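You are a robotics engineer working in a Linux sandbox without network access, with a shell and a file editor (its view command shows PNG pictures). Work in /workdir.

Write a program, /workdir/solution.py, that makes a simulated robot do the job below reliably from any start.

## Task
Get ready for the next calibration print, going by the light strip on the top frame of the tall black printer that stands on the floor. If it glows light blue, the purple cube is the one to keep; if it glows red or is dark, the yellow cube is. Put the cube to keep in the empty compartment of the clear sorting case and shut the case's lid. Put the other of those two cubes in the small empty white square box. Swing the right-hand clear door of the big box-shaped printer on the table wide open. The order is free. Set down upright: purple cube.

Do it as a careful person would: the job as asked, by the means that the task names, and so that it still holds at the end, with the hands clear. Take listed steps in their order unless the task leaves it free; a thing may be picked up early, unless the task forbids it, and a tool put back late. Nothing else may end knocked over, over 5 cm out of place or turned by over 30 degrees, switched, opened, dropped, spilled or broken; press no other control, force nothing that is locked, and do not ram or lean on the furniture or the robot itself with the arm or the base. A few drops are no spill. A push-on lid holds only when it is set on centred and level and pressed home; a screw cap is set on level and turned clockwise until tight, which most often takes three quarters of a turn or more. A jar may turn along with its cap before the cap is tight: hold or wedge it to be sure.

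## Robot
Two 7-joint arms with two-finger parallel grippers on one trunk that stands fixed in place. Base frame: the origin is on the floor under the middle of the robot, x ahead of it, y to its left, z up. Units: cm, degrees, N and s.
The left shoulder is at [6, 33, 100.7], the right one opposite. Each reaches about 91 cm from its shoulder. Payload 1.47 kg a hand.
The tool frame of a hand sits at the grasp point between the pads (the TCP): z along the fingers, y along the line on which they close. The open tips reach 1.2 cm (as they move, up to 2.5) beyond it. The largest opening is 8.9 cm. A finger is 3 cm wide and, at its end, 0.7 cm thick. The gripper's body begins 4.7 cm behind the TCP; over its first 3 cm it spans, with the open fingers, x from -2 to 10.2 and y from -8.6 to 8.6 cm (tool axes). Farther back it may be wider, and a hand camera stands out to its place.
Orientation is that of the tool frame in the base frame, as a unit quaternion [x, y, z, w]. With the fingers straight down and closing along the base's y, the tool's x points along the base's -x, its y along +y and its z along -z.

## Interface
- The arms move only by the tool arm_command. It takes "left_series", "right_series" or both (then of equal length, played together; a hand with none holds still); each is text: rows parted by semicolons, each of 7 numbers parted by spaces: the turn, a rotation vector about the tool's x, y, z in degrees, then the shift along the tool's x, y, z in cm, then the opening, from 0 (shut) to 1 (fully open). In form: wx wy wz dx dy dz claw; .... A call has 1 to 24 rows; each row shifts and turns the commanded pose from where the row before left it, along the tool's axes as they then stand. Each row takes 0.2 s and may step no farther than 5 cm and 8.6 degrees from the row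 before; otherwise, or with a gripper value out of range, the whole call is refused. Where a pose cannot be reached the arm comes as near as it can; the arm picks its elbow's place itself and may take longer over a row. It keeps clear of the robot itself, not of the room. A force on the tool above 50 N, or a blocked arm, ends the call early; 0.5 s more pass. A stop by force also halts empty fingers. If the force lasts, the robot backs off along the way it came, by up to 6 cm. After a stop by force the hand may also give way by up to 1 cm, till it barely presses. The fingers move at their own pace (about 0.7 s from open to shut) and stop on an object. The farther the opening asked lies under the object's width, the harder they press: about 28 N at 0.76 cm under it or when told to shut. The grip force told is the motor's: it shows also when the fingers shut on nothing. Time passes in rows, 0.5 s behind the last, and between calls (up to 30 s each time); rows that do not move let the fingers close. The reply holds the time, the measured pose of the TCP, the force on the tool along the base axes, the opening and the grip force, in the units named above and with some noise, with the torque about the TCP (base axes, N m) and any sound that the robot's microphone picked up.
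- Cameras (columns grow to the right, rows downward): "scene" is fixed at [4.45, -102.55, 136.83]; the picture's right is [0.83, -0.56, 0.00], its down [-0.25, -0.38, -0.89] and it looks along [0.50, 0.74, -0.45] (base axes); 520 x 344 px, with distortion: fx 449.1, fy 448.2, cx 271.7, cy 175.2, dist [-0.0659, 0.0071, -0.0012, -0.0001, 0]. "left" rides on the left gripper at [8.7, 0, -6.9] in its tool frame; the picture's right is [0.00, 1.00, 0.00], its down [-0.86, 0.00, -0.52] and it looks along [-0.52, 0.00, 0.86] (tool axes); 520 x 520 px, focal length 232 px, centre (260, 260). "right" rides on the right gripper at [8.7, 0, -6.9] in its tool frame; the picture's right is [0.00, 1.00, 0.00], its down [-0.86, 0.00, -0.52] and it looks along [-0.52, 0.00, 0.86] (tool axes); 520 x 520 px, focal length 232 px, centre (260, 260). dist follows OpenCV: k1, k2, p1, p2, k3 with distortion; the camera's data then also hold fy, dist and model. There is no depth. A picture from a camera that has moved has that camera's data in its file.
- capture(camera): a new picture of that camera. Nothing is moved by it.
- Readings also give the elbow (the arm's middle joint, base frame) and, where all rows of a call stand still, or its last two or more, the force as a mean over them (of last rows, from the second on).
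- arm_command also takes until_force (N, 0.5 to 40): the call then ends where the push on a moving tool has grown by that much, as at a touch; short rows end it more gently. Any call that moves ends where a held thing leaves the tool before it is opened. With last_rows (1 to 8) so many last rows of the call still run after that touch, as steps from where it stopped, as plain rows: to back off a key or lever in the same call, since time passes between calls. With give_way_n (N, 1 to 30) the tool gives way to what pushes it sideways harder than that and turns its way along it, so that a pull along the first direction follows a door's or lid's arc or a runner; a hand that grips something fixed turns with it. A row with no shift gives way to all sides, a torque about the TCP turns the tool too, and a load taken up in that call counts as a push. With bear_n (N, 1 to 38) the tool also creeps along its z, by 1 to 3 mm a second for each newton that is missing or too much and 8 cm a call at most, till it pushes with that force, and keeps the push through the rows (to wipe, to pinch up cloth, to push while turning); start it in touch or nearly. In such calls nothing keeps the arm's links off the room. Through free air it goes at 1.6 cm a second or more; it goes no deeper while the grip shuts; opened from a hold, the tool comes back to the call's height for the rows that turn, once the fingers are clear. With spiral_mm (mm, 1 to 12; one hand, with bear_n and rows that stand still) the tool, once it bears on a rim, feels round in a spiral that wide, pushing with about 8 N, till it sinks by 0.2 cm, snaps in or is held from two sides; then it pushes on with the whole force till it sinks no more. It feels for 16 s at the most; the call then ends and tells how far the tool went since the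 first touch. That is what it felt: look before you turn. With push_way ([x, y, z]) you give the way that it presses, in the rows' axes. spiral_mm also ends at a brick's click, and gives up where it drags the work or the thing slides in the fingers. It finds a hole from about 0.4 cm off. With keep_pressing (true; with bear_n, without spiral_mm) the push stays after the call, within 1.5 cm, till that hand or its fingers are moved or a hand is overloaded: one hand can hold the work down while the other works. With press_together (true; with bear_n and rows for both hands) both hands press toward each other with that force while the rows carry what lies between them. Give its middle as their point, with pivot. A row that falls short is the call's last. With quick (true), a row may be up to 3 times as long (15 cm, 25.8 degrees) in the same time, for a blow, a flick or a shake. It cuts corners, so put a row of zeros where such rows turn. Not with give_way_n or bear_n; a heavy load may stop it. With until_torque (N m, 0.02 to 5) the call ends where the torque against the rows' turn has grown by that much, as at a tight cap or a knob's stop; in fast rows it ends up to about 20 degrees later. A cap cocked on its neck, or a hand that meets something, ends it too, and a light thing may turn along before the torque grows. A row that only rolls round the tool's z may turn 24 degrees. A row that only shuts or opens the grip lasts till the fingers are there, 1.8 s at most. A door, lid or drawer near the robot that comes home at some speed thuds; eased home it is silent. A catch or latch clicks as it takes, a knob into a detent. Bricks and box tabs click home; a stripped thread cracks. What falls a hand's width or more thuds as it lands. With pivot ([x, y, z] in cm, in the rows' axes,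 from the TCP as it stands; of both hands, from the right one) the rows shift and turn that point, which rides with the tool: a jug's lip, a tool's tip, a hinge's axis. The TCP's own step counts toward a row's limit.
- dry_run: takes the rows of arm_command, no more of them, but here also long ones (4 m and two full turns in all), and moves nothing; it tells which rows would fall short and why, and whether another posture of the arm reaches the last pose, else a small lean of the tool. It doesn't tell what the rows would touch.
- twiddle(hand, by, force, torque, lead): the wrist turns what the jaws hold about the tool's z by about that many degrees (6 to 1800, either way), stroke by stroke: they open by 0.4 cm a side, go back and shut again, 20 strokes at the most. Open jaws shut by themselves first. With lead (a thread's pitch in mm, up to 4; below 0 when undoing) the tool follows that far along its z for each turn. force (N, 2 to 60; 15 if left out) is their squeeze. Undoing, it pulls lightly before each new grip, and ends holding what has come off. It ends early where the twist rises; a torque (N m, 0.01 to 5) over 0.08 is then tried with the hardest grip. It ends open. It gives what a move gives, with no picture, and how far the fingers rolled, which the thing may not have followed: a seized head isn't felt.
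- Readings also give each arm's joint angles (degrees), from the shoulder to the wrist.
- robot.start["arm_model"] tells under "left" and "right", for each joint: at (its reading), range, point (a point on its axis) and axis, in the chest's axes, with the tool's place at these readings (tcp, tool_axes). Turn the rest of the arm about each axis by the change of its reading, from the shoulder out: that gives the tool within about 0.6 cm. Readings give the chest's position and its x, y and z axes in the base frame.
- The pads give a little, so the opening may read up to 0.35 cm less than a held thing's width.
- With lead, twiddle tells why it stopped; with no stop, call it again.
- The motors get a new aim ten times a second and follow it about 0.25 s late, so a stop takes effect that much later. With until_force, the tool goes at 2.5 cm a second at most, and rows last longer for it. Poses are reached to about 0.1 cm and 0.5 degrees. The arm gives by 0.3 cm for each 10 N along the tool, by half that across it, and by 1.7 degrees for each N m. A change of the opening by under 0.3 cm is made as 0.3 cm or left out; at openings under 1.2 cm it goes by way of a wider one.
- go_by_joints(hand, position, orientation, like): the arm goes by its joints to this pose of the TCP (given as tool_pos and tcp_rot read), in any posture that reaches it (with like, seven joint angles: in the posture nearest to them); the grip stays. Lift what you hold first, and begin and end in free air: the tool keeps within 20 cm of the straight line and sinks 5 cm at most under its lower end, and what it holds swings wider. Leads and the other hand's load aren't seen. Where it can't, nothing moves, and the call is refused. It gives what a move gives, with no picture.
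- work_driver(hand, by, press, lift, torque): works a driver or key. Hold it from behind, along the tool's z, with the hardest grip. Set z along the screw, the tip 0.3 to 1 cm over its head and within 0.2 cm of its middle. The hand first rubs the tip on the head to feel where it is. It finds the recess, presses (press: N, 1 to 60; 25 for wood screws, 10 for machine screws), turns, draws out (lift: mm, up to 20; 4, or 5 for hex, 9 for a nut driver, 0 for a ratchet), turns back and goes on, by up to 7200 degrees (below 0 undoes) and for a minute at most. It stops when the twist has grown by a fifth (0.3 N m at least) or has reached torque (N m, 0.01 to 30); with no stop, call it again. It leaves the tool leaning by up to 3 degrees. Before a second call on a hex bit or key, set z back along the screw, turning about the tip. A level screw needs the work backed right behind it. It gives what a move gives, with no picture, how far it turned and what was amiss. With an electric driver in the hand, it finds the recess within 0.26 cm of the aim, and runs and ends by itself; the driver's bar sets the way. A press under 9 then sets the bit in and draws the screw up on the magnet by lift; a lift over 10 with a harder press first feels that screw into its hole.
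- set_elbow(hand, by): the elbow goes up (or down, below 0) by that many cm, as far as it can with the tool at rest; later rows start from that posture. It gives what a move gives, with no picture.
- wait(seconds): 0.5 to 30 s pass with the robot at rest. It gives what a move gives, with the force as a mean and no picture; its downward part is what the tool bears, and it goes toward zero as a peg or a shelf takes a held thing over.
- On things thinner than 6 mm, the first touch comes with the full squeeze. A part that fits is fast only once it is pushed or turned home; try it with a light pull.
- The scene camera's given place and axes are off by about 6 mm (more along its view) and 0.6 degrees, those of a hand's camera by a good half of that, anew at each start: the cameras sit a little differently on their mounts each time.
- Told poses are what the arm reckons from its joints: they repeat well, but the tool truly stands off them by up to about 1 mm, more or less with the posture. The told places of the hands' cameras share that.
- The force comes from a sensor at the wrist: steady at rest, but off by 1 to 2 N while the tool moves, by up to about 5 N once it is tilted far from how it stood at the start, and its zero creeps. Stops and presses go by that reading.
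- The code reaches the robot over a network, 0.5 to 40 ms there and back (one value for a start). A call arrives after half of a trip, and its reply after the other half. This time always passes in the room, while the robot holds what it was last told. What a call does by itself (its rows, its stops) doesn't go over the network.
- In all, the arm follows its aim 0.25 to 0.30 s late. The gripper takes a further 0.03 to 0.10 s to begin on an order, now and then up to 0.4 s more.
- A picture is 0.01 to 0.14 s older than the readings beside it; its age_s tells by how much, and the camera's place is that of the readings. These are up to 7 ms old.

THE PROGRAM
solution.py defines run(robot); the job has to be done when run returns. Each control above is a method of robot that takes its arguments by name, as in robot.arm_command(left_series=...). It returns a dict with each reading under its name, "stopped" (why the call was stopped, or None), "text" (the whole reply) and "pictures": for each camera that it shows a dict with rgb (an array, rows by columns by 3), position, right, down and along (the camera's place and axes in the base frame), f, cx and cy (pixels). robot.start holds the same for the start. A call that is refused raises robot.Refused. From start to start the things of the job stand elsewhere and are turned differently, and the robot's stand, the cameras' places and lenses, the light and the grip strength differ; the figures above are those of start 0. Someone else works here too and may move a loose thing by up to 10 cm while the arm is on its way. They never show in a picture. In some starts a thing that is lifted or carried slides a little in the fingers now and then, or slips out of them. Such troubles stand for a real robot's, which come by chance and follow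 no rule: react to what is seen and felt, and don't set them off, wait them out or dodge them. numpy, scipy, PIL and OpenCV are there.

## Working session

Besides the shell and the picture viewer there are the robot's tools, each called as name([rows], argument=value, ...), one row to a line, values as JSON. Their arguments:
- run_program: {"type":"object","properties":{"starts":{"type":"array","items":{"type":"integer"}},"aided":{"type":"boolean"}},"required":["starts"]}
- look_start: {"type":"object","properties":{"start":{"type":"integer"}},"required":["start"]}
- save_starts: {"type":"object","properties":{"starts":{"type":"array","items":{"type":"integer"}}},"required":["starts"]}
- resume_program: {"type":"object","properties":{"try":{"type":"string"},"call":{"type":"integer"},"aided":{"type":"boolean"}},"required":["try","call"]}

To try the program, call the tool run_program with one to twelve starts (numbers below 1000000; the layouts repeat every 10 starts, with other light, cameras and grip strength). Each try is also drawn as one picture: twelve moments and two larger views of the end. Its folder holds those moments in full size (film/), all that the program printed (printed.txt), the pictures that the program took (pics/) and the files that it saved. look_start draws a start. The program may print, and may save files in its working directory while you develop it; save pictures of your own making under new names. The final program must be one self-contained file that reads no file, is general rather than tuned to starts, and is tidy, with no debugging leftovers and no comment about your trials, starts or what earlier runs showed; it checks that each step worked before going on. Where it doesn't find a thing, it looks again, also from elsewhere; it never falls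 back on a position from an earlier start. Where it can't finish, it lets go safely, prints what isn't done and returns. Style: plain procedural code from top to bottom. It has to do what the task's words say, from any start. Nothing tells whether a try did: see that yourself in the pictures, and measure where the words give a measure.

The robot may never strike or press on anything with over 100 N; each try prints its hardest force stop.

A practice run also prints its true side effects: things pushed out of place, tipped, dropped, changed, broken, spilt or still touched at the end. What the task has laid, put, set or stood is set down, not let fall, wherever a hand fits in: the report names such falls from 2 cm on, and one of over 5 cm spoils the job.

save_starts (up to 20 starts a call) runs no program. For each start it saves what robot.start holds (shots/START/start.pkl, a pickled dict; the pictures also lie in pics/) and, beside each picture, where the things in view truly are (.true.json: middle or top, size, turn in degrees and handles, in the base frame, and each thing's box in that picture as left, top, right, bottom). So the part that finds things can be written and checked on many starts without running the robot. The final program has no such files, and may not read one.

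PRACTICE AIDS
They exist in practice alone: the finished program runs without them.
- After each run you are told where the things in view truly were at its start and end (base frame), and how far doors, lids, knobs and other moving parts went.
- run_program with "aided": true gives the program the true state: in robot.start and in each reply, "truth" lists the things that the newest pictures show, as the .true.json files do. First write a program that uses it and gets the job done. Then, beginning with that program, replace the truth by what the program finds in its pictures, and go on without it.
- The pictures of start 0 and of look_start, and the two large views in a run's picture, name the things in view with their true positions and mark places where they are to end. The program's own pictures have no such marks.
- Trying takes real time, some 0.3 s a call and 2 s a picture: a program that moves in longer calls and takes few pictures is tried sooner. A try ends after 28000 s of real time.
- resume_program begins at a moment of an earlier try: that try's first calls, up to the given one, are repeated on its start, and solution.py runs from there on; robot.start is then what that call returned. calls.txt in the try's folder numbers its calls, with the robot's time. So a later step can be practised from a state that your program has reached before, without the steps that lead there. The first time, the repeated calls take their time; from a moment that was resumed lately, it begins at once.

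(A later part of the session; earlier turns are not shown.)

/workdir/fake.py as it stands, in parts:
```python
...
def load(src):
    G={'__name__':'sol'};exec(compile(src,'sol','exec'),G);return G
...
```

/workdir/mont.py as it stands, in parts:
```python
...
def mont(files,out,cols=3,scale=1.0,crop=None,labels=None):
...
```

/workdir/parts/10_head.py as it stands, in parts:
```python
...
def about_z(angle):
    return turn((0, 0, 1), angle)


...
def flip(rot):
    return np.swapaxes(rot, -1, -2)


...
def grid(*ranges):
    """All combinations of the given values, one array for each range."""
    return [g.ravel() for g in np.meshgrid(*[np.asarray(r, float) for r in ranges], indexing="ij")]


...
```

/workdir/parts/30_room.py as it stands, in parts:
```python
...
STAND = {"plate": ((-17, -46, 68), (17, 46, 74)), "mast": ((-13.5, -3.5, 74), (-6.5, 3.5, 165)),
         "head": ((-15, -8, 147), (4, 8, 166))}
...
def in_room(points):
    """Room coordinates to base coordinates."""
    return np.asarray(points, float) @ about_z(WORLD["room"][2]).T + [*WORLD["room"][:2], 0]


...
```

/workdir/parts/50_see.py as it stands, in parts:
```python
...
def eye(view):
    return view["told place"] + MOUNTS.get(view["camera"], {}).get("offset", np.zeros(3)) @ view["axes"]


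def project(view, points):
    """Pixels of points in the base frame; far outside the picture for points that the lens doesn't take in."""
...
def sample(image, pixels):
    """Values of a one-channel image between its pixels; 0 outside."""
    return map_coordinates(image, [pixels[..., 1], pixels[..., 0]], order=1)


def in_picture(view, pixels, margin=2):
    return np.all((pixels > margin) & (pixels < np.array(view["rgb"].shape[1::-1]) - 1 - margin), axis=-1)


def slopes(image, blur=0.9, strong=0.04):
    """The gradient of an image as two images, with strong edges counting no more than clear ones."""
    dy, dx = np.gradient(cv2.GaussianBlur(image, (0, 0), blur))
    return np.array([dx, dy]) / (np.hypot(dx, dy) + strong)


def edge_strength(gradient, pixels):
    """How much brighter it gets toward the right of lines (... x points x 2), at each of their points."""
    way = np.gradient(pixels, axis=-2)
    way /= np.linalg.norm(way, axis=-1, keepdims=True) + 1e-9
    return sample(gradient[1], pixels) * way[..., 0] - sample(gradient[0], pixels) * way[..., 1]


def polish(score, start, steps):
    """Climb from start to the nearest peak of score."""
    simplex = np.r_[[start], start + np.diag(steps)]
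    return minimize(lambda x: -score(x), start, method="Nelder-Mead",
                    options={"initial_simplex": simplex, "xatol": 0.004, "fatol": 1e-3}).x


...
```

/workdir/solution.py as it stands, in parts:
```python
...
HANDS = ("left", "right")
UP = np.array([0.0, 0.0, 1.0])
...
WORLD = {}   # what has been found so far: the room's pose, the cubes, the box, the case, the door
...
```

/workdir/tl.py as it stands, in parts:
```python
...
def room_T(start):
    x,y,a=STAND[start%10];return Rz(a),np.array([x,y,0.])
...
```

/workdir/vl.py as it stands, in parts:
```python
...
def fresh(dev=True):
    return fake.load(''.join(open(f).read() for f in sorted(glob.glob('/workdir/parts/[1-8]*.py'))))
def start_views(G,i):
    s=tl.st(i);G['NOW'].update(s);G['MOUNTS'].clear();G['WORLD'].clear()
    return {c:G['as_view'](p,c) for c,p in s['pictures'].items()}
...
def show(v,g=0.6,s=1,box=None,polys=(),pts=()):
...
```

```bash
cd /workdir && cat vl.py tl.py fake.py mont.py; cat t13.py
```

```text
import fake,glob,time,sys,json,pickle,os,numpy as np,cv2
from mont import mont
import tl
np.set_printoptions(precision=2,suppress=True,linewidth=170)
def fresh(dev=True):
    return fake.load(''.join(open(f).read() for f in sorted(glob.glob('/workdir/parts/[1-8]*.py'))))
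def start_views(G,i):
    s=tl.st(i);G['NOW'].update(s);G['MOUNTS'].clear();G['WORLD'].clear()
    return {c:G['as_view'](p,c) for c,p in s['pictures'].items()}
def start_truth(i,c): return json.load(open(glob.glob(f'/workdir/shots/{i}/pics/*{c}.true.json')[0]))['things']
def show(v,g=0.6,s=1,box=None,polys=(),pts=()):
    im=(255*(v['rgb'][:,:,::-1]/255.)**g).astype(np.uint8);x0=y0=0
    if box: x0,y0,x1,y1=map(int,box);x0=max(x0,0);y0=max(y0,0);im=im[y0:y1,x0:x1]
    im=cv2.resize(np.ascontiguousarray(im),None,fx=s,fy=s,interpolation=cv2.INTER_CUBIC)
    T=lambda p:np.int32(np.clip(((np.asarray(p)-(x0,y0)+.5)*s-.5),-2e4,2e4)*16)
    for p in polys:
        if np.abs(p).max()<3000: cv2.polylines(im,[T(p)],False,(0,0,255),1,cv2.LINE_AA,4)
    for p in pts: cv2.circle(im,tuple(T(p)),40,(255,0,255),1,cv2.LINE_AA,4)
    return im
import pickle,json,numpy as np,cv2,glob,os
from scipy.spatial.transform import Rotation as Rot
from mont import mont
# room frame := base frame of layout 0 ; base = Rz(yaw) room + t
def Rz(d):
    a=np.radians(d);c,s=np.cos(a),np.sin(a);return np.array([[c,-s,0],[s,c,0],[0,0,1.]])
STAND={0:(0,0,0),1:(5,0,0),3:(-10,-5,0),4:(0,5,0),5:(5,0,0),6:(0,5,0),7:(0,5,0),8:(0,5,0),9:(0,0,0)}
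_t=-Rz(45)@np.array([-15,-30,0]);STAND[2]=(_t[0],_t[1],45)
def room_T(start):
    x,y,a=STAND[start%10];return Rz(a),np.array([x,y,0.])
def to_room(pic,start):
    R,t=room_T(start);p=dict(pic)
    p['position']=R.T@(np.array(pic['position'])-t)
    for k in('right','down','along'):p[k]=R.T@np.array(pic[k])
    return p
def st(i): return pickle.load(open(f'/workdir/shots/{i}/start.pkl','rb'))
def sp(i,c): return to_room(st(i)['pictures'][c],i)
def loadpic(path,start=None):
    p=json.load(open(path[:-4]+'.json'))
    for k in('position','right','down','along'):p[k]=np.array(p[k],float)
    p['rgb']=cv2.imread(path)[:,:,::-1].copy()
    return p if start is None else to_room(p,start)
def proj(p,P):
    P=np.atleast_2d(np.asarray(P,float))-p['position']
    z=P@p['along'];x=P@p['right']/z;y=P@p['down']/z
    if 'dist' in p:
        k1,k2,p1,p2,k3=p['dist'];r=x*x+y*y;g=1+k1*r+k2*r*r+k3*r**3
        x,y=x*g+2*p1*x*y+p2*(r+2*x*x),y*g+p1*(r+2*y*y)+2*p2*x*y
    uv=np.stack([p['cx']+p['f']*x,p['cy']+p.get('fy',p['f'])*y],1)
    uv[z<0.5]=np.nan
    return uv
def ray(p,u,v):
    x=(u-p['cx'])/p['f'];y=(v-p['cy'])/p.get('fy',p['f'])
    if 'dist' in p:
        x,y=cv2.undistortPoints(np.array([[[x,y]]],float),np.eye(3),np.array(p['dist']))[0,0]
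    d=p['along']+x*p['right']+y*p['down'];return d/np.linalg.norm(d)
def onz(p,u,v,z):
    d=ray(p,u,v);return p['position']+d*(z-p['position'][2])/d[2]
def onx(p,u,v,x):
    d=ray(p,u,v);return p['position']+d*(x-p['position'][0])/d[0]
def ony(p,u,v,y):
    d=ray(p,u,v);return p['position']+d*(y-p['position'][1])/d[1]
def tri(obs):
    A=np.zeros((3,3));b=np.zeros(3)
    for p,u,v in obs:
        d=ray(p,u,v);M=np.eye(3)-np.outer(d,d);A+=M;b+=M@p['position']
    X=np.linalg.solve(A,b)
    return X.round(2),[round(float(np.linalg.norm(proj(p,X)[0]-(u,v))),1) for p,u,v in obs]
def zoom(p,box=None,s=3,grid=20,lines=(),pts=()):
    im=p['rgb'][:,:,::-1]
    if box is None: box=(0,0,im.shape[1],im.shape[0])
    x0,y0,x1,y1=box
    im=cv2.resize(np.ascontiguousarray(im[y0:y1,x0:x1]),None,fx=s,fy=s,interpolation=cv2.INTER_CUBIC)
    if grid:
        for x in range(-(-x0//grid)*grid,x1,grid):
            X=int((x-x0)*s);cv2.line(im,(X,0),(X,8),(0,255,255),1);cv2.putText(im,str(x),(X-10,20),0,0.36,(0,255,255),1)
            for y in range(-(-y0//grid)*grid,y1,grid): cv2.circle(im,(X,int((y-y0)*s)),1,(0,255,255),-1)
        for y in range(-(-y0//grid)*grid,y1,grid):
            Y=int((y-y0)*s);cv2.line(im,(0,Y),(8,Y),(0,255,255),1);cv2.putText(im,str(y),(10,Y+4),0,0.36,(0,255,255),1)
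    for L in lines:
        a,b=np.array(L[0],float),np.array(L[1],float);col=L[2] if len(L)>2 else (0,0,255)
        uv=(proj(p,a+np.linspace(0,1,25)[:,None]*(b-a))-(x0,y0))*s
        for q,r in zip(uv,uv[1:]):
            if np.all(np.abs([q,r])<5000): cv2.line(im,tuple(np.int32(q*16)),tuple(np.int32(r*16)),col,1,cv2.LINE_AA,4)
    for P in pts:
        q=(proj(p,P)[0]-(x0,y0))*s
        if np.all(np.abs(q)<5000): cv2.drawMarker(im,tuple(np.int32(q)),(255,0,255),cv2.MARKER_CROSS,10,1)
    return im
def boxlines(c,h,yaw=0,col=(0,0,255)):
    R=Rz(yaw);V=[np.array(c)+R@(np.array(h)*s) for s in [(a,b,d) for a in(-1,1) for b in(-1,1) for d in(-1,1)]]
    return [(V[i],V[j],col) for i in range(8) for j in range(i+1,8) if bin(i^j).count('1')==1]
def gam(p,g=0.6):
    q=dict(p);q['rgb']=(255*(p['rgb']/255.)**g).astype(np.uint8);return q
def rect(p,o,e1,e2,r1,r2,s=14,grid=5):
    a=np.arange(r1[0],r1[1],1/s);b=np.arange(r2[1],r2[0],-1/s)
    A,B=np.meshgrid(a,b);P=np.array(o)+A[...,None]*np.array(e1)+B[...,None]*np.array(e2)
    uv=np.nan_to_num(proj(p,P.reshape(-1,3)),nan=-9).reshape(*A.shape,2).astype(np.float32)-0.5
    im=cv2.remap(np.ascontiguousarray(p['rgb'][:,:,::-1]),uv[...,0],uv[...,1],cv2.INTER_CUBIC)
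    if grid:
        for x in np.arange(np.ceil(r1[0]/grid)*grid,r1[1],grid):
            X=int((x-r1[0])*s);cv2.putText(im,'%g'%x,(X-8,12),0,0.42,(0,255,255),1)
            for y in np.arange(np.ceil(r2[0]/grid)*grid,r2[1],grid): cv2.drawMarker(im,(X,int((r2[1]-y)*s)),(0,0,255),cv2.MARKER_CROSS,5,1)
        for y in np.arange(np.ceil(r2[0]/grid)*grid,r2[1],grid): cv2.putText(im,'%g'%y,(2,int((r2[1]-y)*s)+4),0,0.42,(0,255,255),1)
    return im
"""kinematic stand-in for the robot, for trying planners offline"""
import pickle,json,glob,numpy as np
from scipy.spatial.transform import Rotation
def load(src):
    G={'__name__':'sol'};exec(compile(src,'sol','exec'),G);return G
class Fake:
    class Refused(Exception):pass
    def __init__(s,G,i):
        s.G=G;s.start=pickle.load(open(f'/workdir/shots/{i}/start.pkl','rb'))
        T=[]
        for f in glob.glob(f'/workdir/shots/{i}/pics/*scene.true.json'):T+=json.load(open(f))['things']
        s.start['truth']=T;s.S=dict(s.start);s.S['text']='';G['NOW'].update(s.start)
    def put(s,h,q):
        p,R=s.G['tool_pose'](h,q)
        s.S.update({h+'_joint angles':list(q),h+'_tool_pos':list(map(float,p[0].round(2))),h+'_tcp_rot':Rotation.from_matrix(R[0]).as_quat().tolist(),'stopped':None,'time':s.S['time']+1})
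        return dict(s.S)
    def go_by_joints(s,hand,position,orientation,like): return s.put(hand,np.array(like))
    def arm_command(s,**a):
        h='left' if 'left_series' in a else 'right';q=np.array(s.S[h+'_joint angles'])
        p,R=s.G['tool_pose'](h,q);p,R=p[0],R[0]
        for row in a[h+'_series'].split(';'):
            v=np.array(row.split(),float);p=p+R@v[3:6];R=R@Rotation.from_rotvec(v[:3],degrees=True).as_matrix()
            q,m=s.G['follow'](h,q,p[None],R[None]);q=q[0]
        s.S[h+'_opening']=v[6]*8.9
        return s.put(h,q)
    def capture(s,camera): return {'pictures':{camera:s.start['pictures'][camera]}}
    def wait(s,**a): return dict(s.S)
if __name__=='__main__':
    import sys
    for i in sys.argv[1:]:
        G=load(open('/workdir/solution.py').read());G['run'](Fake(G,int(i)))
import sys,cv2,numpy as np
def mont(files,out,cols=3,scale=1.0,crop=None,labels=None):
    ims=[]
    for k,f in enumerate(files):
        im=cv2.imread(f) if isinstance(f,str) else f
        if crop: im=im[crop[1]:crop[3],crop[0]:crop[2]]
        im=cv2.resize(im,None,fx=scale,fy=scale,interpolation=cv2.INTER_CUBIC if scale>1 else cv2.INTER_AREA)
        if labels: cv2.putText(im,str(labels[k]),(4,16),0,0.55,(0,255,255),2)
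        ims.append(im)
    h=max(i.shape[0] for i in ims);w=max(i.shape[1] for i in ims)
    rows=(len(ims)+cols-1)//cols
    M=np.zeros((rows*h,cols*w,3),np.uint8)
    for k,i in enumerate(ims):
        M[k//cols*h:k//cols*h+i.shape[0],k%cols*w:k%cols*w+i.shape[1]]=i
    cv2.imwrite(out,M)
from vl import *
G=fresh();globals().update({k:G[k] for k in G if not k.startswith('__')})
ims=[]
for i,c in ((2,'scene'),(12,'scene'),(3,'scene'),(15,'scene'),(2,'left'),(12,'left'),(3,'left'),(15,'left')):
    V=start_views(G,i);v=V[c]
    r,g,b=np.moveaxis(cv2.GaussianBlur(v['rgb'].astype(np.float32),(0,0),0.8),-1,0)
    m=((g>1.1*r+4)&(g>1.35*b+4)&(g>50)).astype(np.uint8)
    n,l,S,C=cv2.connectedComponentsWithStats(m)
    ims.append(show(v,0.8,pts=[C[k] for k in range(1,n) if S[k,4]>12]))
mont(ims[:4],'v/a1.png',4,0.8);mont(ims[4:],'v/a2.png',4,0.8);cv2.imwrite('v/a.png',np.vstack([cv2.imread('v/a1.png'),cv2.imread('v/a2.png')]))
p=tl.gam(tl.loadpic('runs/004_start0/pics/064_left.png'),0.7)
cv2.imwrite('v/b.png',tl.rect(p,(53.6,0,0),(0,-1,0),(0,0,1),(-50,25),(70,150),s=11,grid=5))
```

View /workdir/v/a.png

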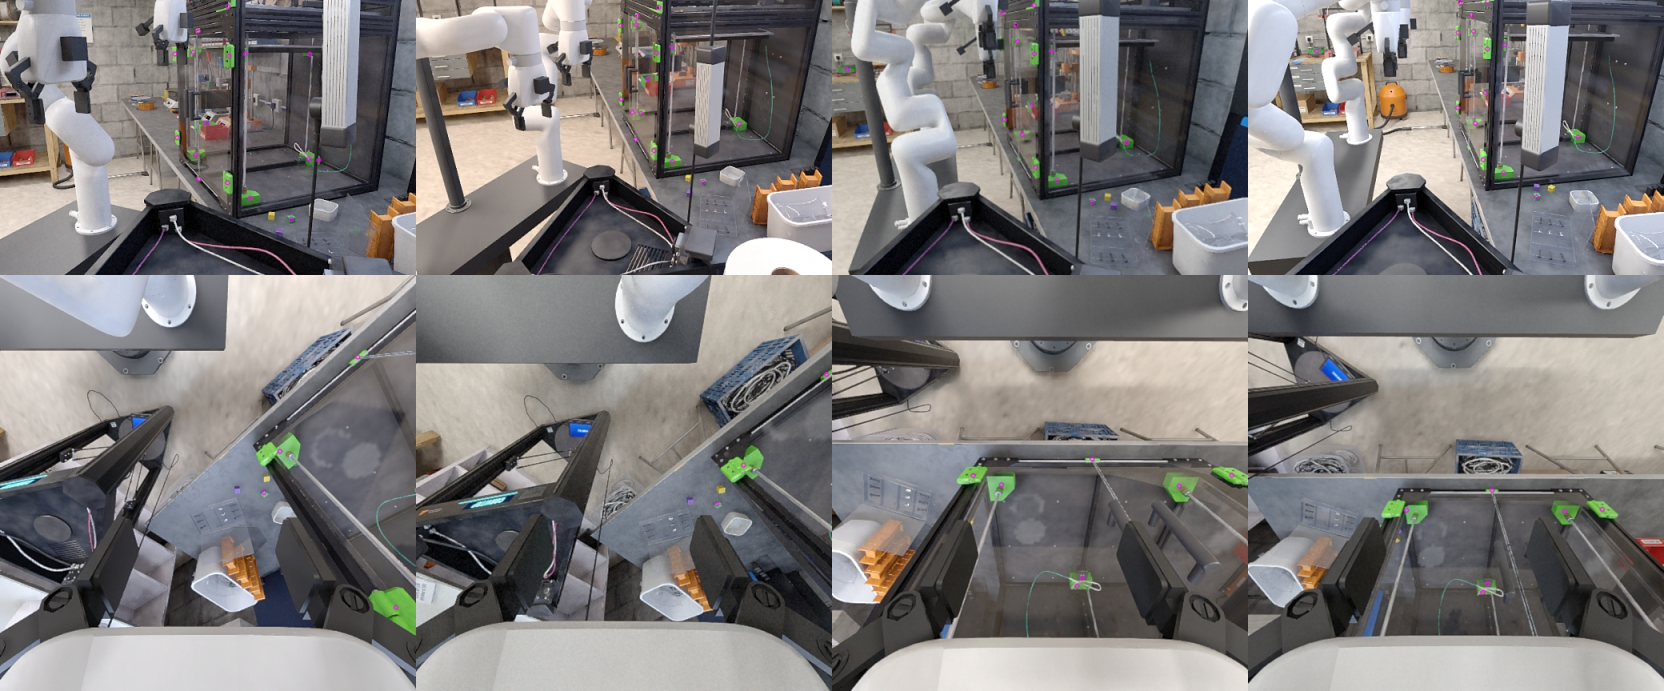

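View /workdir/v/b.png

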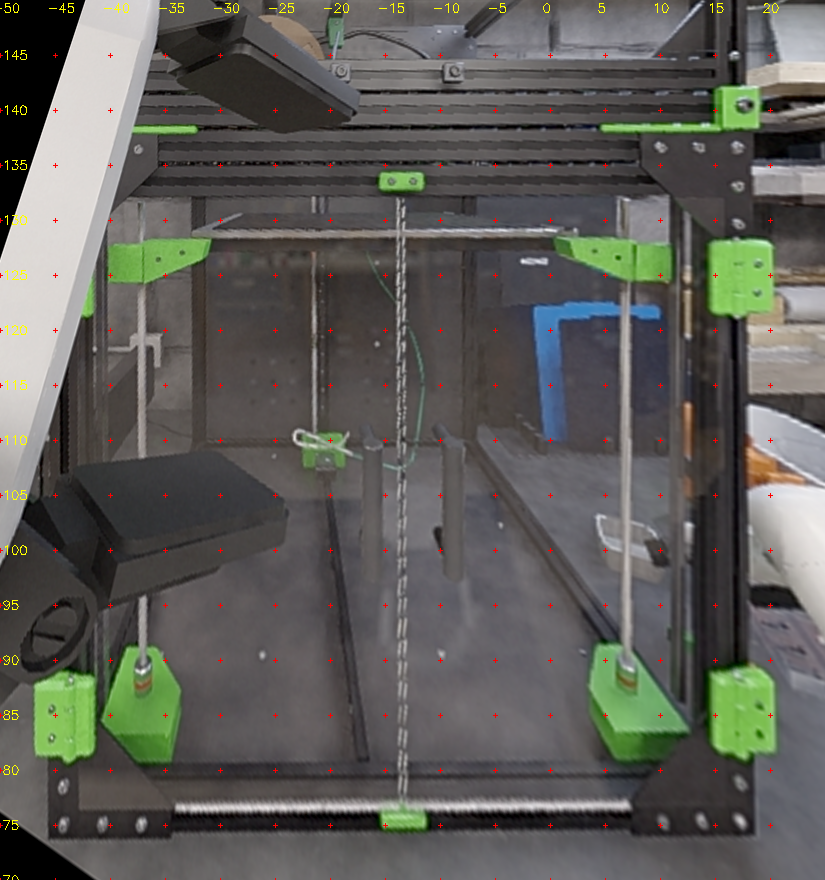

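```bash
cd /workdir && cat >> parts/50_see.py <<'EOF'


def colour_ratios(view):
    """Logarithms of red and blue over green, with the picture's colour cast taken out."""
    if "ratios" not in view:
        logs = np.log(cv2.GaussianBlur(view["rgb"].astype(np.float32), (0, 0), 0.6) + 10)
        ratios = np.array([logs[..., 0] - logs[..., 1], logs[..., 2] - logs[..., 1]])
        view["ratios"] = ratios - np.median(ratios[:, logs[..., 1] > np.log(60)], axis=1)[:, None, None]
    return view["ratios"]


def corners(low, high):
    return np.stack(grid(*zip(low, high)), axis=1)


def silhouette(pixels, count=48):
    """Evenly spaced points round the convex hull of pixels, with its inside on their right."""
    hull = pixels[cv2.convexHull(pixels.astype(np.float32), returnPoints=False)[:, 0]]
    hull = np.r_[hull, hull[:1]]
    along = np.r_[0, np.cumsum(np.linalg.norm(np.diff(hull, axis=0), axis=1))]
    spots = (np.arange(count) + 0.5) / count * along[-1]
    return np.stack([np.interp(spots, along, hull[:, 0]), np.interp(spots, along, hull[:, 1])], axis=-1)
EOF
cat > t14.py <<'EOF'
from vl import *
G=fresh();globals().update({k:G[k] for k in G if not k.startswith('__')})
def greenness(v):
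    r,b=colour_ratios(v);return np.clip(np.minimum(-r,-0.5*b)/0.3,0,1)
VS=[]
for i in range(20):
    V=start_views(G,i)
    for c,v in V.items():
        v['told place']=eye(v);v['camera']='x';v['c']=c;v['i']=i
        v['g']=greenness(v);v['s']=slopes(v['g'],1.0,0.1);VS.append(v)
P={'rl':((52.9,-20.2,81),(54.2,-14.5,88)),'ll':((52.9,41.2,81),(54.2,46.9,88)),'ru':((52.9,-20.2,121),(54.2,-14.5,128)),'lu':((52.9,41.2,121),(54.2,46.9,128)),
'cl':((53.4,11.4,73.7),(54.4,15.4,75.3)),'cu':((53.4,11.4,132.7),(54.4,15.4,134.3)),
'mr':((57,-17,74),(65,-10,79)),'ml':((57,36.4,74),(65,43.4,79)),'mb':((107,10,74),(115,17,79))}
def base(v,X):
    R,t=tl.room_T(v['i']);return X@R.T+t
ims=[]
for k in (1,7,10,6,0,36,3,45):
    v=VS[k];ims.append(show(v,0.8,polys=[silhouette(project(v,base(v,corners(*b)))) for b in P.values()]))
mont(ims,'v/a.png',4)
cv2.imwrite('v/b.png',np.hstack([np.uint8(VS[k]['g']*255)[:344] for k in (1,7,6,36)]))
print([(v['c'],v['i']) for v in VS[:3]])
EOF
python t14.py
```

```text
[('scene', 0), ('right', 0), ('left', 0)]
```

View /workdir/v/a.png

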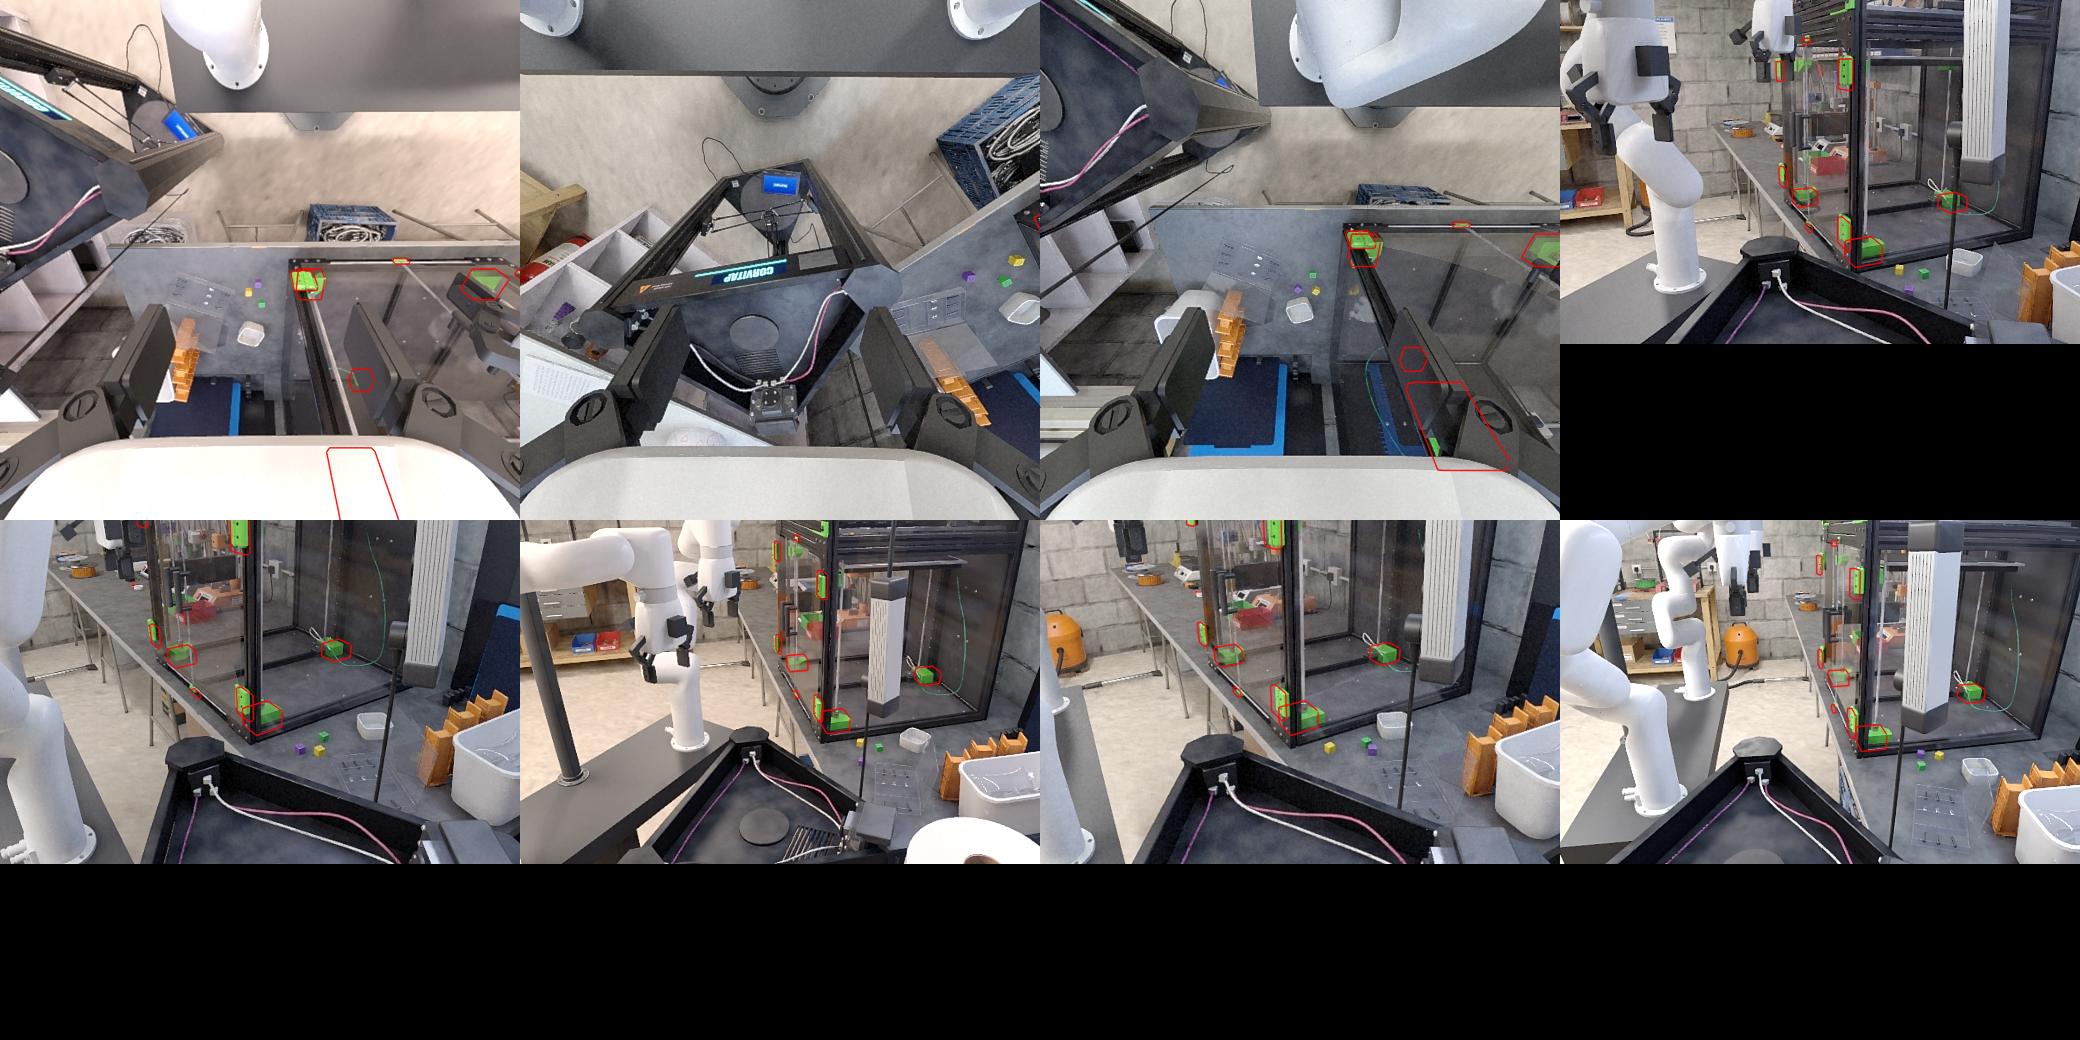

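```bash
cd /workdir && cat > t15.py <<'EOF'
exec(open('t14.py').read().split("P={")[0])
def base(v,X):
    R,t=tl.room_T(v['i']);return X@R.T+t
YC=13.35
def mir(X): return X*[1,-1,1]+[0,2*YC,0]
def sc(parts,blur):
    s=0
    for v in VS:
        for X in parts:
            p=project(v,base(v,X))
            if p.min()<-100 or p.max()>620: continue
            s+=edge_strength(v[blur],silhouette(p)).mean()*(1 if v['c']!='scene' else 0.5)
    return s
for v in VS: v['s2']=slopes(v['g'],2.0,0.1)
def fit(name,f,x0):
    x=np.array(x0,float)
    for blur in ('s2','s'):
        r=minimize(lambda x:-sc(f(x),blur),x,method='Nelder-Mead',options={'initial_simplex':np.r_[[x],x+np.eye(len(x))*0.4],'xatol':0.02,'fatol':0.01,'maxfev':700});x=r.x
    print(name,x,-r.fun,sc(f(np.array(x0,float)),'s'),flush=True);return x
def hinges(x):
    a=corners(x[:3],x[3:6]);return [a,mir(a),a+[0,0,x[6]],mir(a)+[0,0,x[6]]]
fit('hinge',hinges,[52.9,-20.2,81,54.2,-14.5,88,40])
fit('catch',lambda x:[corners(x[:3],x[3:6]),corners(x[:3],x[3:6])+[0,0,x[6]]],[53.4,11.4,73.7,54.4,15.4,75.3,59])
def prism(x):
    P=x[2:].reshape(-1,2);return np.r_[np.c_[P,np.full(len(P),x[0])],np.c_[P,np.full(len(P),x[1])]]
fit('mount',lambda x:[prism(x),mir(prism(x))],[74.5,79,57,-16.5,57,-10,63,-10,65,-13,65,-16.5])
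fit('back',lambda x:[corners(x[:3],x[3:6])],[108,10.5,74.5,114,16.5,79])
EOF
time python t15.py
```

```text
hinge [ 52.96 -20.12  81.25  54.76 -15.11  87.99  39.79] 40.3506198621075 34.73716342703389
catch [53.52 11.46 73.7  54.39 15.47 74.82 58.99] 23.6316791251573 22.67213703623895
mount [ 75.15  78.08  58.72 -16.01  57.44  -9.03  61.68  -8.82  66.67 -13.16  66.47 -16.78] 36.70861968910747 19.887305301035216
back [108.49  11.47  73.45 113.68  15.38  78.43] 12.673154301814865 8.881108360786843
real	0m40.800s
user	0m37.431s
sys	0m0.761s
```

```bash
cd /workdir && cat > parts/54_room.py <<'EOF'


# ---------------------------------------------------------------- finding the room

PRINTER_FRONT = np.array([54.0, 13.35, 0.0])   # on the floor under the middle of the box printer's front


def green_parts():
    """The box printer's green hinges, catches and motor mounts, as corner points in room coordinates."""
    hinge, catch = corners((53, -20.1, 81.25), (54.75, -15.1, 88)), corners((53.5, 11.4, 73.7), (54.4, 15.4, 74.8))
    mount = np.array([(x, y, z) for z in (75.1, 78.1)
                      for x, y in ((58.7, -16), (57.4, -9), (61.7, -8.8), (66.7, -13.2), (66.5, -16.8))])
    one_side = [hinge, hinge + 39.8 * UP, mount]
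    other_side = [part * [1, -1, 1] + [0, 2 * PRINTER_FRONT[1], 0] for part in one_side]
    return one_side + other_side + [catch, catch + 59 * UP, corners((108.5, 11.4, 73.5), (113.7, 15.4, 78.4))]


def greenness(view):
    red, blue = colour_ratios(view)
    return np.clip(np.minimum(-red, -0.5 * blue) / 0.3, 0, 1)


def from_front(points, x, y, yaw):
    """Room points in the base frame, were the printer's front at x, y and turned by yaw."""
    return (points - PRINTER_FRONT) @ flip(about_z(yaw)) + np.stack([x, y, 0 * x], axis=-1)[..., None, :]


def rough_front(views):
    """The pose of the printer's front that brings its green parts nearest to green in the pictures."""
    middles = np.array([part.mean(0) for part in green_parts()])
    x, y = grid(np.arange(20, 100, 2.5), np.arange(-50, 100, 2.5))
    yaws = np.arange(-90, 91, 3.0)
    votes = np.zeros((len(yaws), len(x)))
    for view in views:
        green = cv2.morphologyEx(np.uint8(greenness(view) > 0.7), cv2.MORPH_OPEN, np.ones((2, 2), np.uint8))
        away = cv2.distanceTransform(1 - green, cv2.DIST_L2, 3) / view["focal"][0]
        for k, yaw in enumerate(yaws):
            points = from_front(middles, x, y, yaw)
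            pixels = project(view, points)
            miss = sample(away, pixels) * ((points - eye(view)) @ view["axes"][2])
            votes[k] += ((np.exp(-(miss / 2.5) ** 2) - 0.15) * in_picture(view, pixels)).sum(1)
    peaks = []
    for _ in range(4):
        k, n = np.unravel_index(votes.argmax(), votes.shape)
        peaks.append(np.array([x[n], y[n], yaws[k]]))
        votes[np.ix_(abs(yaws - yaws[k]) < 4, np.hypot(x - x[n], y - y[n]) < 3)] = -np.inf
    return peaks


def locate_room(views):
    """Set the room's pose from pictures that show the box printer. Returns how well its green parts match."""
    parts = green_parts()

    def match(pose, gradients):
        total = 0.0
        for view, gradient in zip(views, gradients):
            for part in parts:
                pixels = project(view, from_front(part, *pose))
                if in_picture(view, pixels, -40).all():
                    total += edge_strength(gradient, silhouette(pixels)).mean() * (1 if view["camera"] in HANDS else 0.3)
        return total

    poses = rough_front(views)
    for blur in (4, 2, 1):
        gradients = [slopes(greenness(view), blur, 0.1 / blur) for view in views]
        poses = [polish(lambda p: match(p, gradients), pose, [0.3 * blur] * 3) for pose in poses]
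        poses = sorted(poses, key=lambda p: -match(p, gradients))[:blur // 2 or 1]
    x, y, yaw = poses[0]
    WORLD["room"] = (*from_front(np.zeros((1, 3)), x, y, yaw)[0, :2], yaw)
    return match(poses[0], gradients)
EOF
cat > t16.py <<'EOF'
from vl import *
G=fresh();globals().update({k:G[k] for k in G if not k.startswith('__')})
E=[]
for i in sorted(int(d) for d in os.listdir('shots') if d.isdigit()):
    V=start_views(G,i);t=time.time()
    m=locate_room(list(V.values()))
    R,T=tl.room_T(i)
    P=np.array([[53.5,-16.9,0],[50.6,10,0],[74,-20,0]])
    e=((in_room(P)-T)@R-P)[:,:2].ravel();E.append([*e,WORLD['room'][2]-tl.STAND[i%10][2]])
    print(i,'%.2f'%m,np.array(E[-1]),'%.1fs'%(time.time()-t))
print(np.mean(E,0),np.std(E,0))
EOF
python t16.py
```

```text
0 5.77 [-0.25 -0.06 -0.29 -0.07 -0.25 -0.04  0.07] 3.1s
1 7.14 [ 0.4  -0.07  0.29 -0.08  0.42  0.02  0.25] 2.8s
2 2.46 [-0.07  0.47 -0.18  0.46 -0.05  0.55  0.23] 3.2s
3 6.32 [ 0.02  0.23  0.11  0.24  0.01  0.16 -0.19] 3.6s
4 5.22 [-0.08 -0.03 -0.06 -0.02 -0.08 -0.04 -0.05] 3.6s
5 4.53 [-0.16  0.2  -0.1   0.21 -0.16  0.16 -0.12] 4.5s
6 5.26 [-0.01  0.11 -0.01  0.12 -0.01  0.11 -0.01] 3.2s
7 5.20 [ 0.36  0.    0.2  -0.02  0.38  0.12  0.34] 2.8s
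8 6.85 [ 0.02 -0.06 -0.05 -0.07  0.03 -0.01  0.14] 3.0s
9 6.24 [-0.03 -0.17  0.   -0.17 -0.04 -0.2  -0.08] 2.8s
10 5.96 [-0.16  0.06 -0.27  0.04 -0.15  0.14  0.23] 2.8s
11 6.50 [-0.09 -0.03  0.06 -0.02 -0.11 -0.15 -0.32] 3.5s
12 2.20 [ 0.2   0.02 -0.13 -0.02  0.23  0.27  0.69] 2.9s
13 6.36 [ 0.22  0.12 -0.01  0.09  0.24  0.29  0.49] 2.9s
14 4.74 [-0.52  0.22 -0.69  0.2  -0.5   0.35  0.36] 2.8s
15 6.58 [-0.18  0.02 -0.12  0.03 -0.19 -0.03 -0.14] 2.9s
16 5.31 [-0.08 -0.09 -0.01 -0.08 -0.09 -0.15 -0.16] 2.9s
17 5.39 [-0.13  0.18 -0.15  0.18 -0.13  0.19  0.03] 2.6s
18 4.90 [ 0.18 -0.22  0.15 -0.22  0.18 -0.2   0.05] 3.7s
19 6.16 [ 0.21  0.14  0.28  0.14  0.2   0.08 -0.15] 4.0s
[-0.01  0.05 -0.05  0.05 -0.    0.08  0.08] [0.21 0.16 0.21 0.16 0.22 0.19 0.25]
```

```bash
cd /workdir && sed -n 1,200p runs/010_start0/printed.txt | cut -c1-230 | tail -62; ls runs/010_start0 runs/010_start0/pics | head -70; python - <<'EOF'
import json,glob
for i in range(10):
    T=json.load(open(glob.glob(f'/workdir/shots/{i}/pics/*scene.true.json')[0]))['things']
    if i==0:
        for t in T: print(t)
    print(i,[(t['name'],t.get('now')) for t in T if 'now' in t])
EOF
```

```text
h [ 0.15 -0.07  0.58]
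  picture 8 scene
   TRUTH sorting case lid [68.3, -48.4, 74.7] 2.5 None [0.41, 0.91, 0.0]
   TRUTH sorting case [68.5, -48.5, 73.1] None -114.0 None
  t=54.9 arm r [ 66.86 -42.04  77.78] 12 35 -19 111 14 16 8 F [-0.7, -0.9, 3.4] o 0.0 g 21.7 rows 20 {'until_force': 10} stopped in row 11 (right hand): the force on the tool changed by as much as was asked; the comm 
h [ 0.13 -0.06  0.56]
  picture 9 scene
   TRUTH sorting case lid [68.3, -48.4, 74.7] 2.4 None [0.41, 0.91, 0.0]
   TRUTH sorting case [68.5, -48.5, 73.1] None -114.0 None
  t=59.5 arm r [ 66.87 -42.03  77.31] 11 35 -19 111 14 15 8 F [-0.6, -0.3, 2.5] o 0.0 g 22.2 rows 20 {'until_force': 15} stopped in row 20 (right hand): the force on the tool changed by as much as was asked; the comm ['heard: clic
h [ 0.14 -0.05  0.09]
  picture 10 scene
   TRUTH sorting case lid [68.3, -48.4, 74.4] -0.0 None [0.41, 0.91, 0.0]
   TRUTH sorting case [68.6, -48.5, 73.1] None -114.0 None
  t=62.7 arm r [ 66.86 -42.05  82.32] 14 29 -22 112 11 21 9 F [0.1, -0.5, 0.3] o 0.0 g 22.8 rows 9 {}  
  picture 11 scene
   TRUTH sorting case lid [68.3, -48.4, 74.4] -0.0 None [0.41, 0.91, 0.0]
   TRUTH sorting case [68.6, -48.5, 73.1] None -114.0 None
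{'score': np.float64(14.589832715606889), 'gap': np.float64(2.26983380317688), 'hand': 'right', 'outside': array([-46.39, -51.57,  80.32, 109.42,  24.07,  40.68,  35.8 ]), 'end': np.float64(116.0), 'final': array([ 62.38, -56.63, 
  t=68.5 arm r [ 66.85 -42.05  82.3 ] 14 29 -22 112 11 21 9 F [0.1, -0.7, 0.1] o 5.02 g 0.1 rows 1 {}  
  t=70.1 go_ r [ 73.93 -38.48 101.78] 5 16 -10 107 14 15 26 F [-0.3, -0.5, 0.1] o 5.02 g 0.1 err 0.6 gap 7.0  
  t=71.2 go_ r [ 73.28 -35.9  125.  ] -2 2 0 102 16 9 44 F [-0.4, -0.2, 0.0] o 5.02 g 0.0 err 1.6 gap 6.7  
  t=72.3 go_ r [ 64.5  -31.42 147.12] -13 -10 14 97 17 3 61 F [-0.5, -0.3, -0.1] o 5.02 g 0.0 err 1.4 gap 6.0  
  t=74.1 go_ r [ 49.78 -22.44 163.57] -20 -23 25 92 20 -2 78 F [-0.7, 0.7, -0.5] o 5.02 g 0.1 err 1.2 gap 1.3  
  t=76.0 go_ r [ 46.68  -6.64 157.73] -30 -33 42 94 21 9 69 F [-1.0, 0.6, -0.6] o 5.02 g 0.0 err 0.4 gap 4.0  
  t=77.1 go_ r [ 45.86   7.11 144.66] -39 -42 58 95 21 21 61 F [-0.8, 0.3, -1.0] o 5.02 g 0.1 err 0.8 gap 2.8  
  t=78.3 go_ r [ 47.79   9.16 115.88] -48 -48 76 103 22 46 33 F [-0.3, -0.7, -0.3] o 5.02 g 0.0 err 0.5 gap 1.9  
  t=82.1 arm r [ 46.71  10.1  110.5 ] -46 -51 80 109 24 40 35 F [-0.7, -0.2, 0.0] o 5.02 g 0.1 rows 12 {'until_force': 12}  
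  picture 12 right
  t=84.9 arm r [ 49.8    9.95 107.94] -52 -50 85 109 25 35 35 F [-0.8, -0.3, -0.1] o 5.02 g 0.0 rows 11 {'until_force': 4}  
  picture 13 right
  t=86.0 arm r [ 49.82  10.02 107.91] -52 -51 85 108 25 36 35 F [-1.3, 1.8, 0.1] o 1.79 g 28.7 rows 1 {}  
  t=87.8 arm r [ 49.76  10.   107.91] -52 -50 85 109 25 35 34 F [8.8, 6.6, -0.2] o 1.79 g 27.5 rows 6 {}  
door 1 F door [ 8.91  6.45 -0.2 ] [0.13, -0.24, -0.11] [(2.0, 'handle', 'L8', 'raw 0.5'), (2.5, 'door', 'L7', 'raw 1.7'), (2.9, 'printer', 'L7', 'raw 2.1')]
  t=89.6 arm r [ 48.55   9.82 107.93] -49 -49 84 111 25 34 33 F [-0.4, 2.2, 0.0] o 1.79 g 28.1 rows 6 {}  
door 2 F door [-0.32  2.21  0.  ] [0.19, -0.09, 0.14] [(2.5, 'handle', 'L8', 'raw 1.0'), (3.1, 'door', 'L7', 'raw 2.3'), (3.6, 'mast', 'L3', 'raw 3.6')]
  t=91.3 arm r [ 47.91   9.68 107.89] -46 -48 83 114 25 32 31 F [-1.2, 2.6, -0.4] o 1.79 g 27.7 rows 6 {}  
door 4 F door [-1.02  2.68 -0.4 ] [0.1, -0.11, -0.03] [(2.3, 'handle', 'L8', 'raw 0.8'), (2.9, 'door', 'L7', 'raw 2.1'), (4.2, 'mast', 'L3', 'raw 4.2')]
  t=93.1 arm r [ 46.13   9.24 107.9 ] -40 -46 80 119 25 28 28 F [-1.5, 2.9, 0.1] o 1.79 g 27.9 rows 6 {}  
door 8 F door [-1.08  3.08  0.1 ] [0.03, -0.1, -0.02] [(2.2, 'handle', 'L8', 'raw 0.7'), (2.8, 'door', 'L7', 'raw 2.0'), (3.5, 'mast', 'L4', 'raw 3.5')]
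  t=94.8 arm r [ 40.85   7.16 107.89] -19 -41 67 133 27 20 15 F [-1.8, 3.5, -1.2] o 1.79 g 28.2 rows 6 {}  
door 20 F door [-0.49  3.9  -1.2 ] [-0.02, 0.05, 0.14] [(2.2, 'handle', 'L8', 'raw 0.7'), (2.8, 'door', 'L7', 'raw 2.0'), (6.4, 'mast', 'L4', 'raw 6.4')]
  t=96.6 arm r [ 36.11   3.96 107.9 ] 4 -40 49 145 32 17 0 F [-3.0, 3.5, -2.4] o 1.79 g 28.3 rows 6 {}  
door 32 F door [-0.69  4.56 -2.4 ] [0.18, -0.15, 0.12] [(2.3, 'handle', 'L8', 'raw 0.8'), (2.8, 'door', 'L7', 'raw 2.0'), (12.0, 'mast', 'L5', 'raw 12.0')]
  t=98.3 arm r [ 32.16  -0.11 107.89] 24 -47 30 155 39 20 -18 F [-3.0, 2.7, -2.0] o 1.79 g 28.3 rows 6 {}  
door 44 F door [-0.28  4.03 -2.  ] [0.13, -0.23, 0.11] [(2.3, 'handle', 'L8', 'raw 0.8'), (2.8, 'door', 'L7', 'raw 2.0'), (16.8, 'delta side 2', 'L1', 'raw 16.8')]
  t=100.1 arm r [ 29.14  -4.86 107.89] 35 -59 14 163 38 29 -33 F [-2.6, 2.2, -2.3] o 1.79 g 28.0 rows 6 {}  
door 56 F door [ 0.37  3.39 -2.3 ] [-0.04, -0.23, 0.2] [(2.2, 'handle', 'L8', 'raw 0.7'), (2.8, 'door', 'L7', 'raw 2.0'), (16.8, 'delta side 2', 'L1', 'raw 16.8')]
  t=101.8 arm r [ 27.17 -10.22 107.89] 36 -71 -3 166 31 45 -48 F [1.2, 0.4, -9.6] o 1.79 g 27.7 rows 6 {}  
door 68 F door [ 0.82 -0.96 -9.6 ] [-0.01, -0.24, -0.02] [(2.2, 'handle', 'L8', 'raw 0.7'), (2.8, 'door', 'L7', 'raw 2.0'), (16.8, 'delta side 2', 'L1', 'raw 16.8')]
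  t=103.6 arm r [ 26.36 -15.77 107.91] 35 -74 -20 163 22 61 -61 F [4.3, 1.0, -10.5] o 1.79 g 27.3 rows 6 {}  
door 80 F door [  1.73  -4.06 -10.5 ] [0.0, -0.03, 0.15] [(2.2, 'handle', 'L8', 'raw 0.7'), (2.7, 'door', 'L7', 'raw 1.9'), (16.8, 'delta side 2', 'L1', 'raw 16.8')]
  t=105.3 arm r [ 26.72 -21.54 107.91] 37 -70 -35 154 14 75 -74 F [2.0, 0.8, -11.9] o 1.79 g 27.9 rows 6 {}  
door 92 F door [  0.73  -2.03 -11.9 ] [0.04, -0.16, -0.16] [(2.3, 'handle', 'L8', 'raw 0.8'), (2.8, 'door', 'L7', 'raw 2.0'), (16.8, 'delta side 2', 'L1', 'raw 16.8')]
  t=107.1 arm r [ 28.26 -26.92 107.91] 46 -64 -47 142 7 87 -85 F [4.0, 2.7, -15.7] o 1.79 g 28.0 rows 6 {}  
door 104 F door [  1.65  -4.53 -15.7 ] [0.02, -0.14, -0.05] [(2.2, 'handle', 'L8', 'raw 0.7'), (2.7, 'door', 'L7', 'raw 1.9'), (14.4, 'delta side 2', 'L7', 'raw 13.6')]
  t=108.9 arm r [ 30.92 -31.98 107.94] 58 -58 -59 127 2 98 -95 F [3.7, 4.6, -15.0] o 1.79 g 27.9 rows 6 {}  
door 116 F door [  2.51  -5.34 -15.  ] [-0.06, -0.06, 0.08] [(2.3, 'handle', 'L8', 'raw 0.8'), (2.9, 'door', 'L7', 'raw 2.1'), (12.6, 'socket bar', 'L5', 'raw 12.6')]
  t=110.2 arm r [ 30.88 -31.98 107.95] 59 -58 -59 127 2 98 -96 F [-0.9, 0.9, -0.5] o 4.98 g 0.0 rows 1 {}  
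  t=112.6 arm r [ 32.17 -34.88 111.05] 62 -56 -61 117 2 105 -95 F [-0.9, 0.7, -0.8] o 4.98 g 0.1 rows 9 {}  
  picture 14 scene
   TRUTH cube printer right door [38.9, -23.4, 103.7] 116.2 None [0.0, 0.0, 1.0]
runs/010_start0:
calls.txt
film
film.png
pics
printed.txt
shot01.pkl
shot02.pkl
shot03.pkl
shot04.pkl
shot05.pkl
shot06.pkl
shot07.pkl
shot08.pkl
shot09.pkl
shot10.pkl
shot11.pkl
shot12.pkl
shot13.pkl
shot14.pkl
solution.py

runs/010_start0/pics:
000_left.json
000_left.png
000_right.json
000_right.png
000_scene.json
000_scene.png
020_right.json
020_right.png
024_scene.json
024_scene.png
026_scene.json
026_scene.png
028_scene.json
028_scene.png
030_scene.json
030_scene.png
032_scene.json
032_scene.png
035_scene.json
035_scene.png
037_scene.json
037_scene.png
039_scene.json
039_scene.png
041_scene.json
041_scene.png
043_scene.json
043_scene.png
056_right.json
056_right.png
058_right.json
058_right.png
080_scene.json
080_scene.png
{'name': 'test cube', 'centre': [63.4, -29.2, 73.1], 'size': [2.0, 2.0, 2.1], 'yaw': -94.0, 'tilt': 0, 'foot_top_z': [72.0, 74.1], 'box': [294, 223, 306, 236]}
{'name': 'sorting case compartment', 'top': [67.5, -50.8, 72.3], 'size': [4.0, 11.0], 'yaw': -114.0}
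{'name': 'sorting case lid', 'centre': [75.4, -51.6, 81.0], 'handles': [[76.4, -52.0, 87.5]], 'moves': 'turns', 'axis': [0.41, 0.91, 0.0], 'pivot': [74.3, -51.1, 74.4], 'now': 100.0, 'shut_open': [0.0, 170.0], 'box': [380, 187, 439, 284]}
{'name': 'test cube', 'centre': [67.0, -32.4, 73.0], 'size': [2.0, 2.0, 2.0], 'yaw': -3.0, 'tilt': 0, 'foot_top_z': [72.0, 74.0], 'box': [313, 225, 325, 238]}
{'name': 'mould box', 'centre': [86.3, -32.1, 73.8], 'size': [8.4, 8.4, 3.5], 'yaw': -116.0, 'tilt': 0, 'foot_top_z': [72.0, 75.5], 'box': [357, 192, 394, 220]}
{'name': 'cube printer right door', 'centre': [54.1, -1.0, 103.7], 'handles': [[50.6, 10.0, 105.8]], 'moves': 'turns', 'axis': [0.0, 0.0, 1.0], 'pivot': [53.5, -16.9, 72.0], 'now': 0.0, 'shut_open': [0.0, 120.0], 'box': [173, -11, 243, 209]}
{'name': 'cube printer left door', 'centre': [54.1, 27.7, 103.7], 'handles': [[50.6, 16.8, 105.8]], 'moves': 'turns', 'axis': [0.0, 0.0, -1.0], 'pivot': [53.5, 43.7, 72.0], 'now': 0.0, 'shut_open': [0.0, 120.0], 'box': [141, -10, 193, 166]}
{'name': 'delta printer plug', 'centre': [49.0, -66.6, 115.9], 'size': [3.6, 6.0, 2.0], 'yaw': -150.0, 'tilt': 93, 'foot_top_z': [112.9, 119.0], 'box': [388, 101, 408, 147]}
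0 [('sorting case lid', 100.0), ('cube printer right door', 0.0), ('cube printer left door', 0.0)]
1 [('sorting case lid', 100.0), ('cube printer right door', 0.0), ('cube printer left door', 0.0)]
2 [('sorting case lid', 100.0), ('cube printer right door', 0.0)]
3 [('sorting case lid', 100.0), ('cube printer right door', 0.0), ('cube printer left door', 0.0)]
4 [('sorting case lid', 100.0), ('cube printer right door', 0.0), ('cube printer left door', 0.0)]
5 [('sorting case lid', 100.0), ('cube printer right door', 0.0), ('cube printer left door', 0.0)]
6 [('sorting case lid', 100.0), ('cube printer right door', 0.0), ('cube printer left door', 0.0)]
7 [('sorting case lid', 100.0), ('cube printer right door', 0.0), ('cube printer left door', 0.0), ('cube printer bed', 0.01)]
8 [('sorting case lid', 100.0), ('cube printer right door', 0.0), ('cube printer left door', 0.0)]
9 [('sorting case lid', 100.0), ('cube printer right door', 0.0), ('cube printer left door', 0.0)]
```

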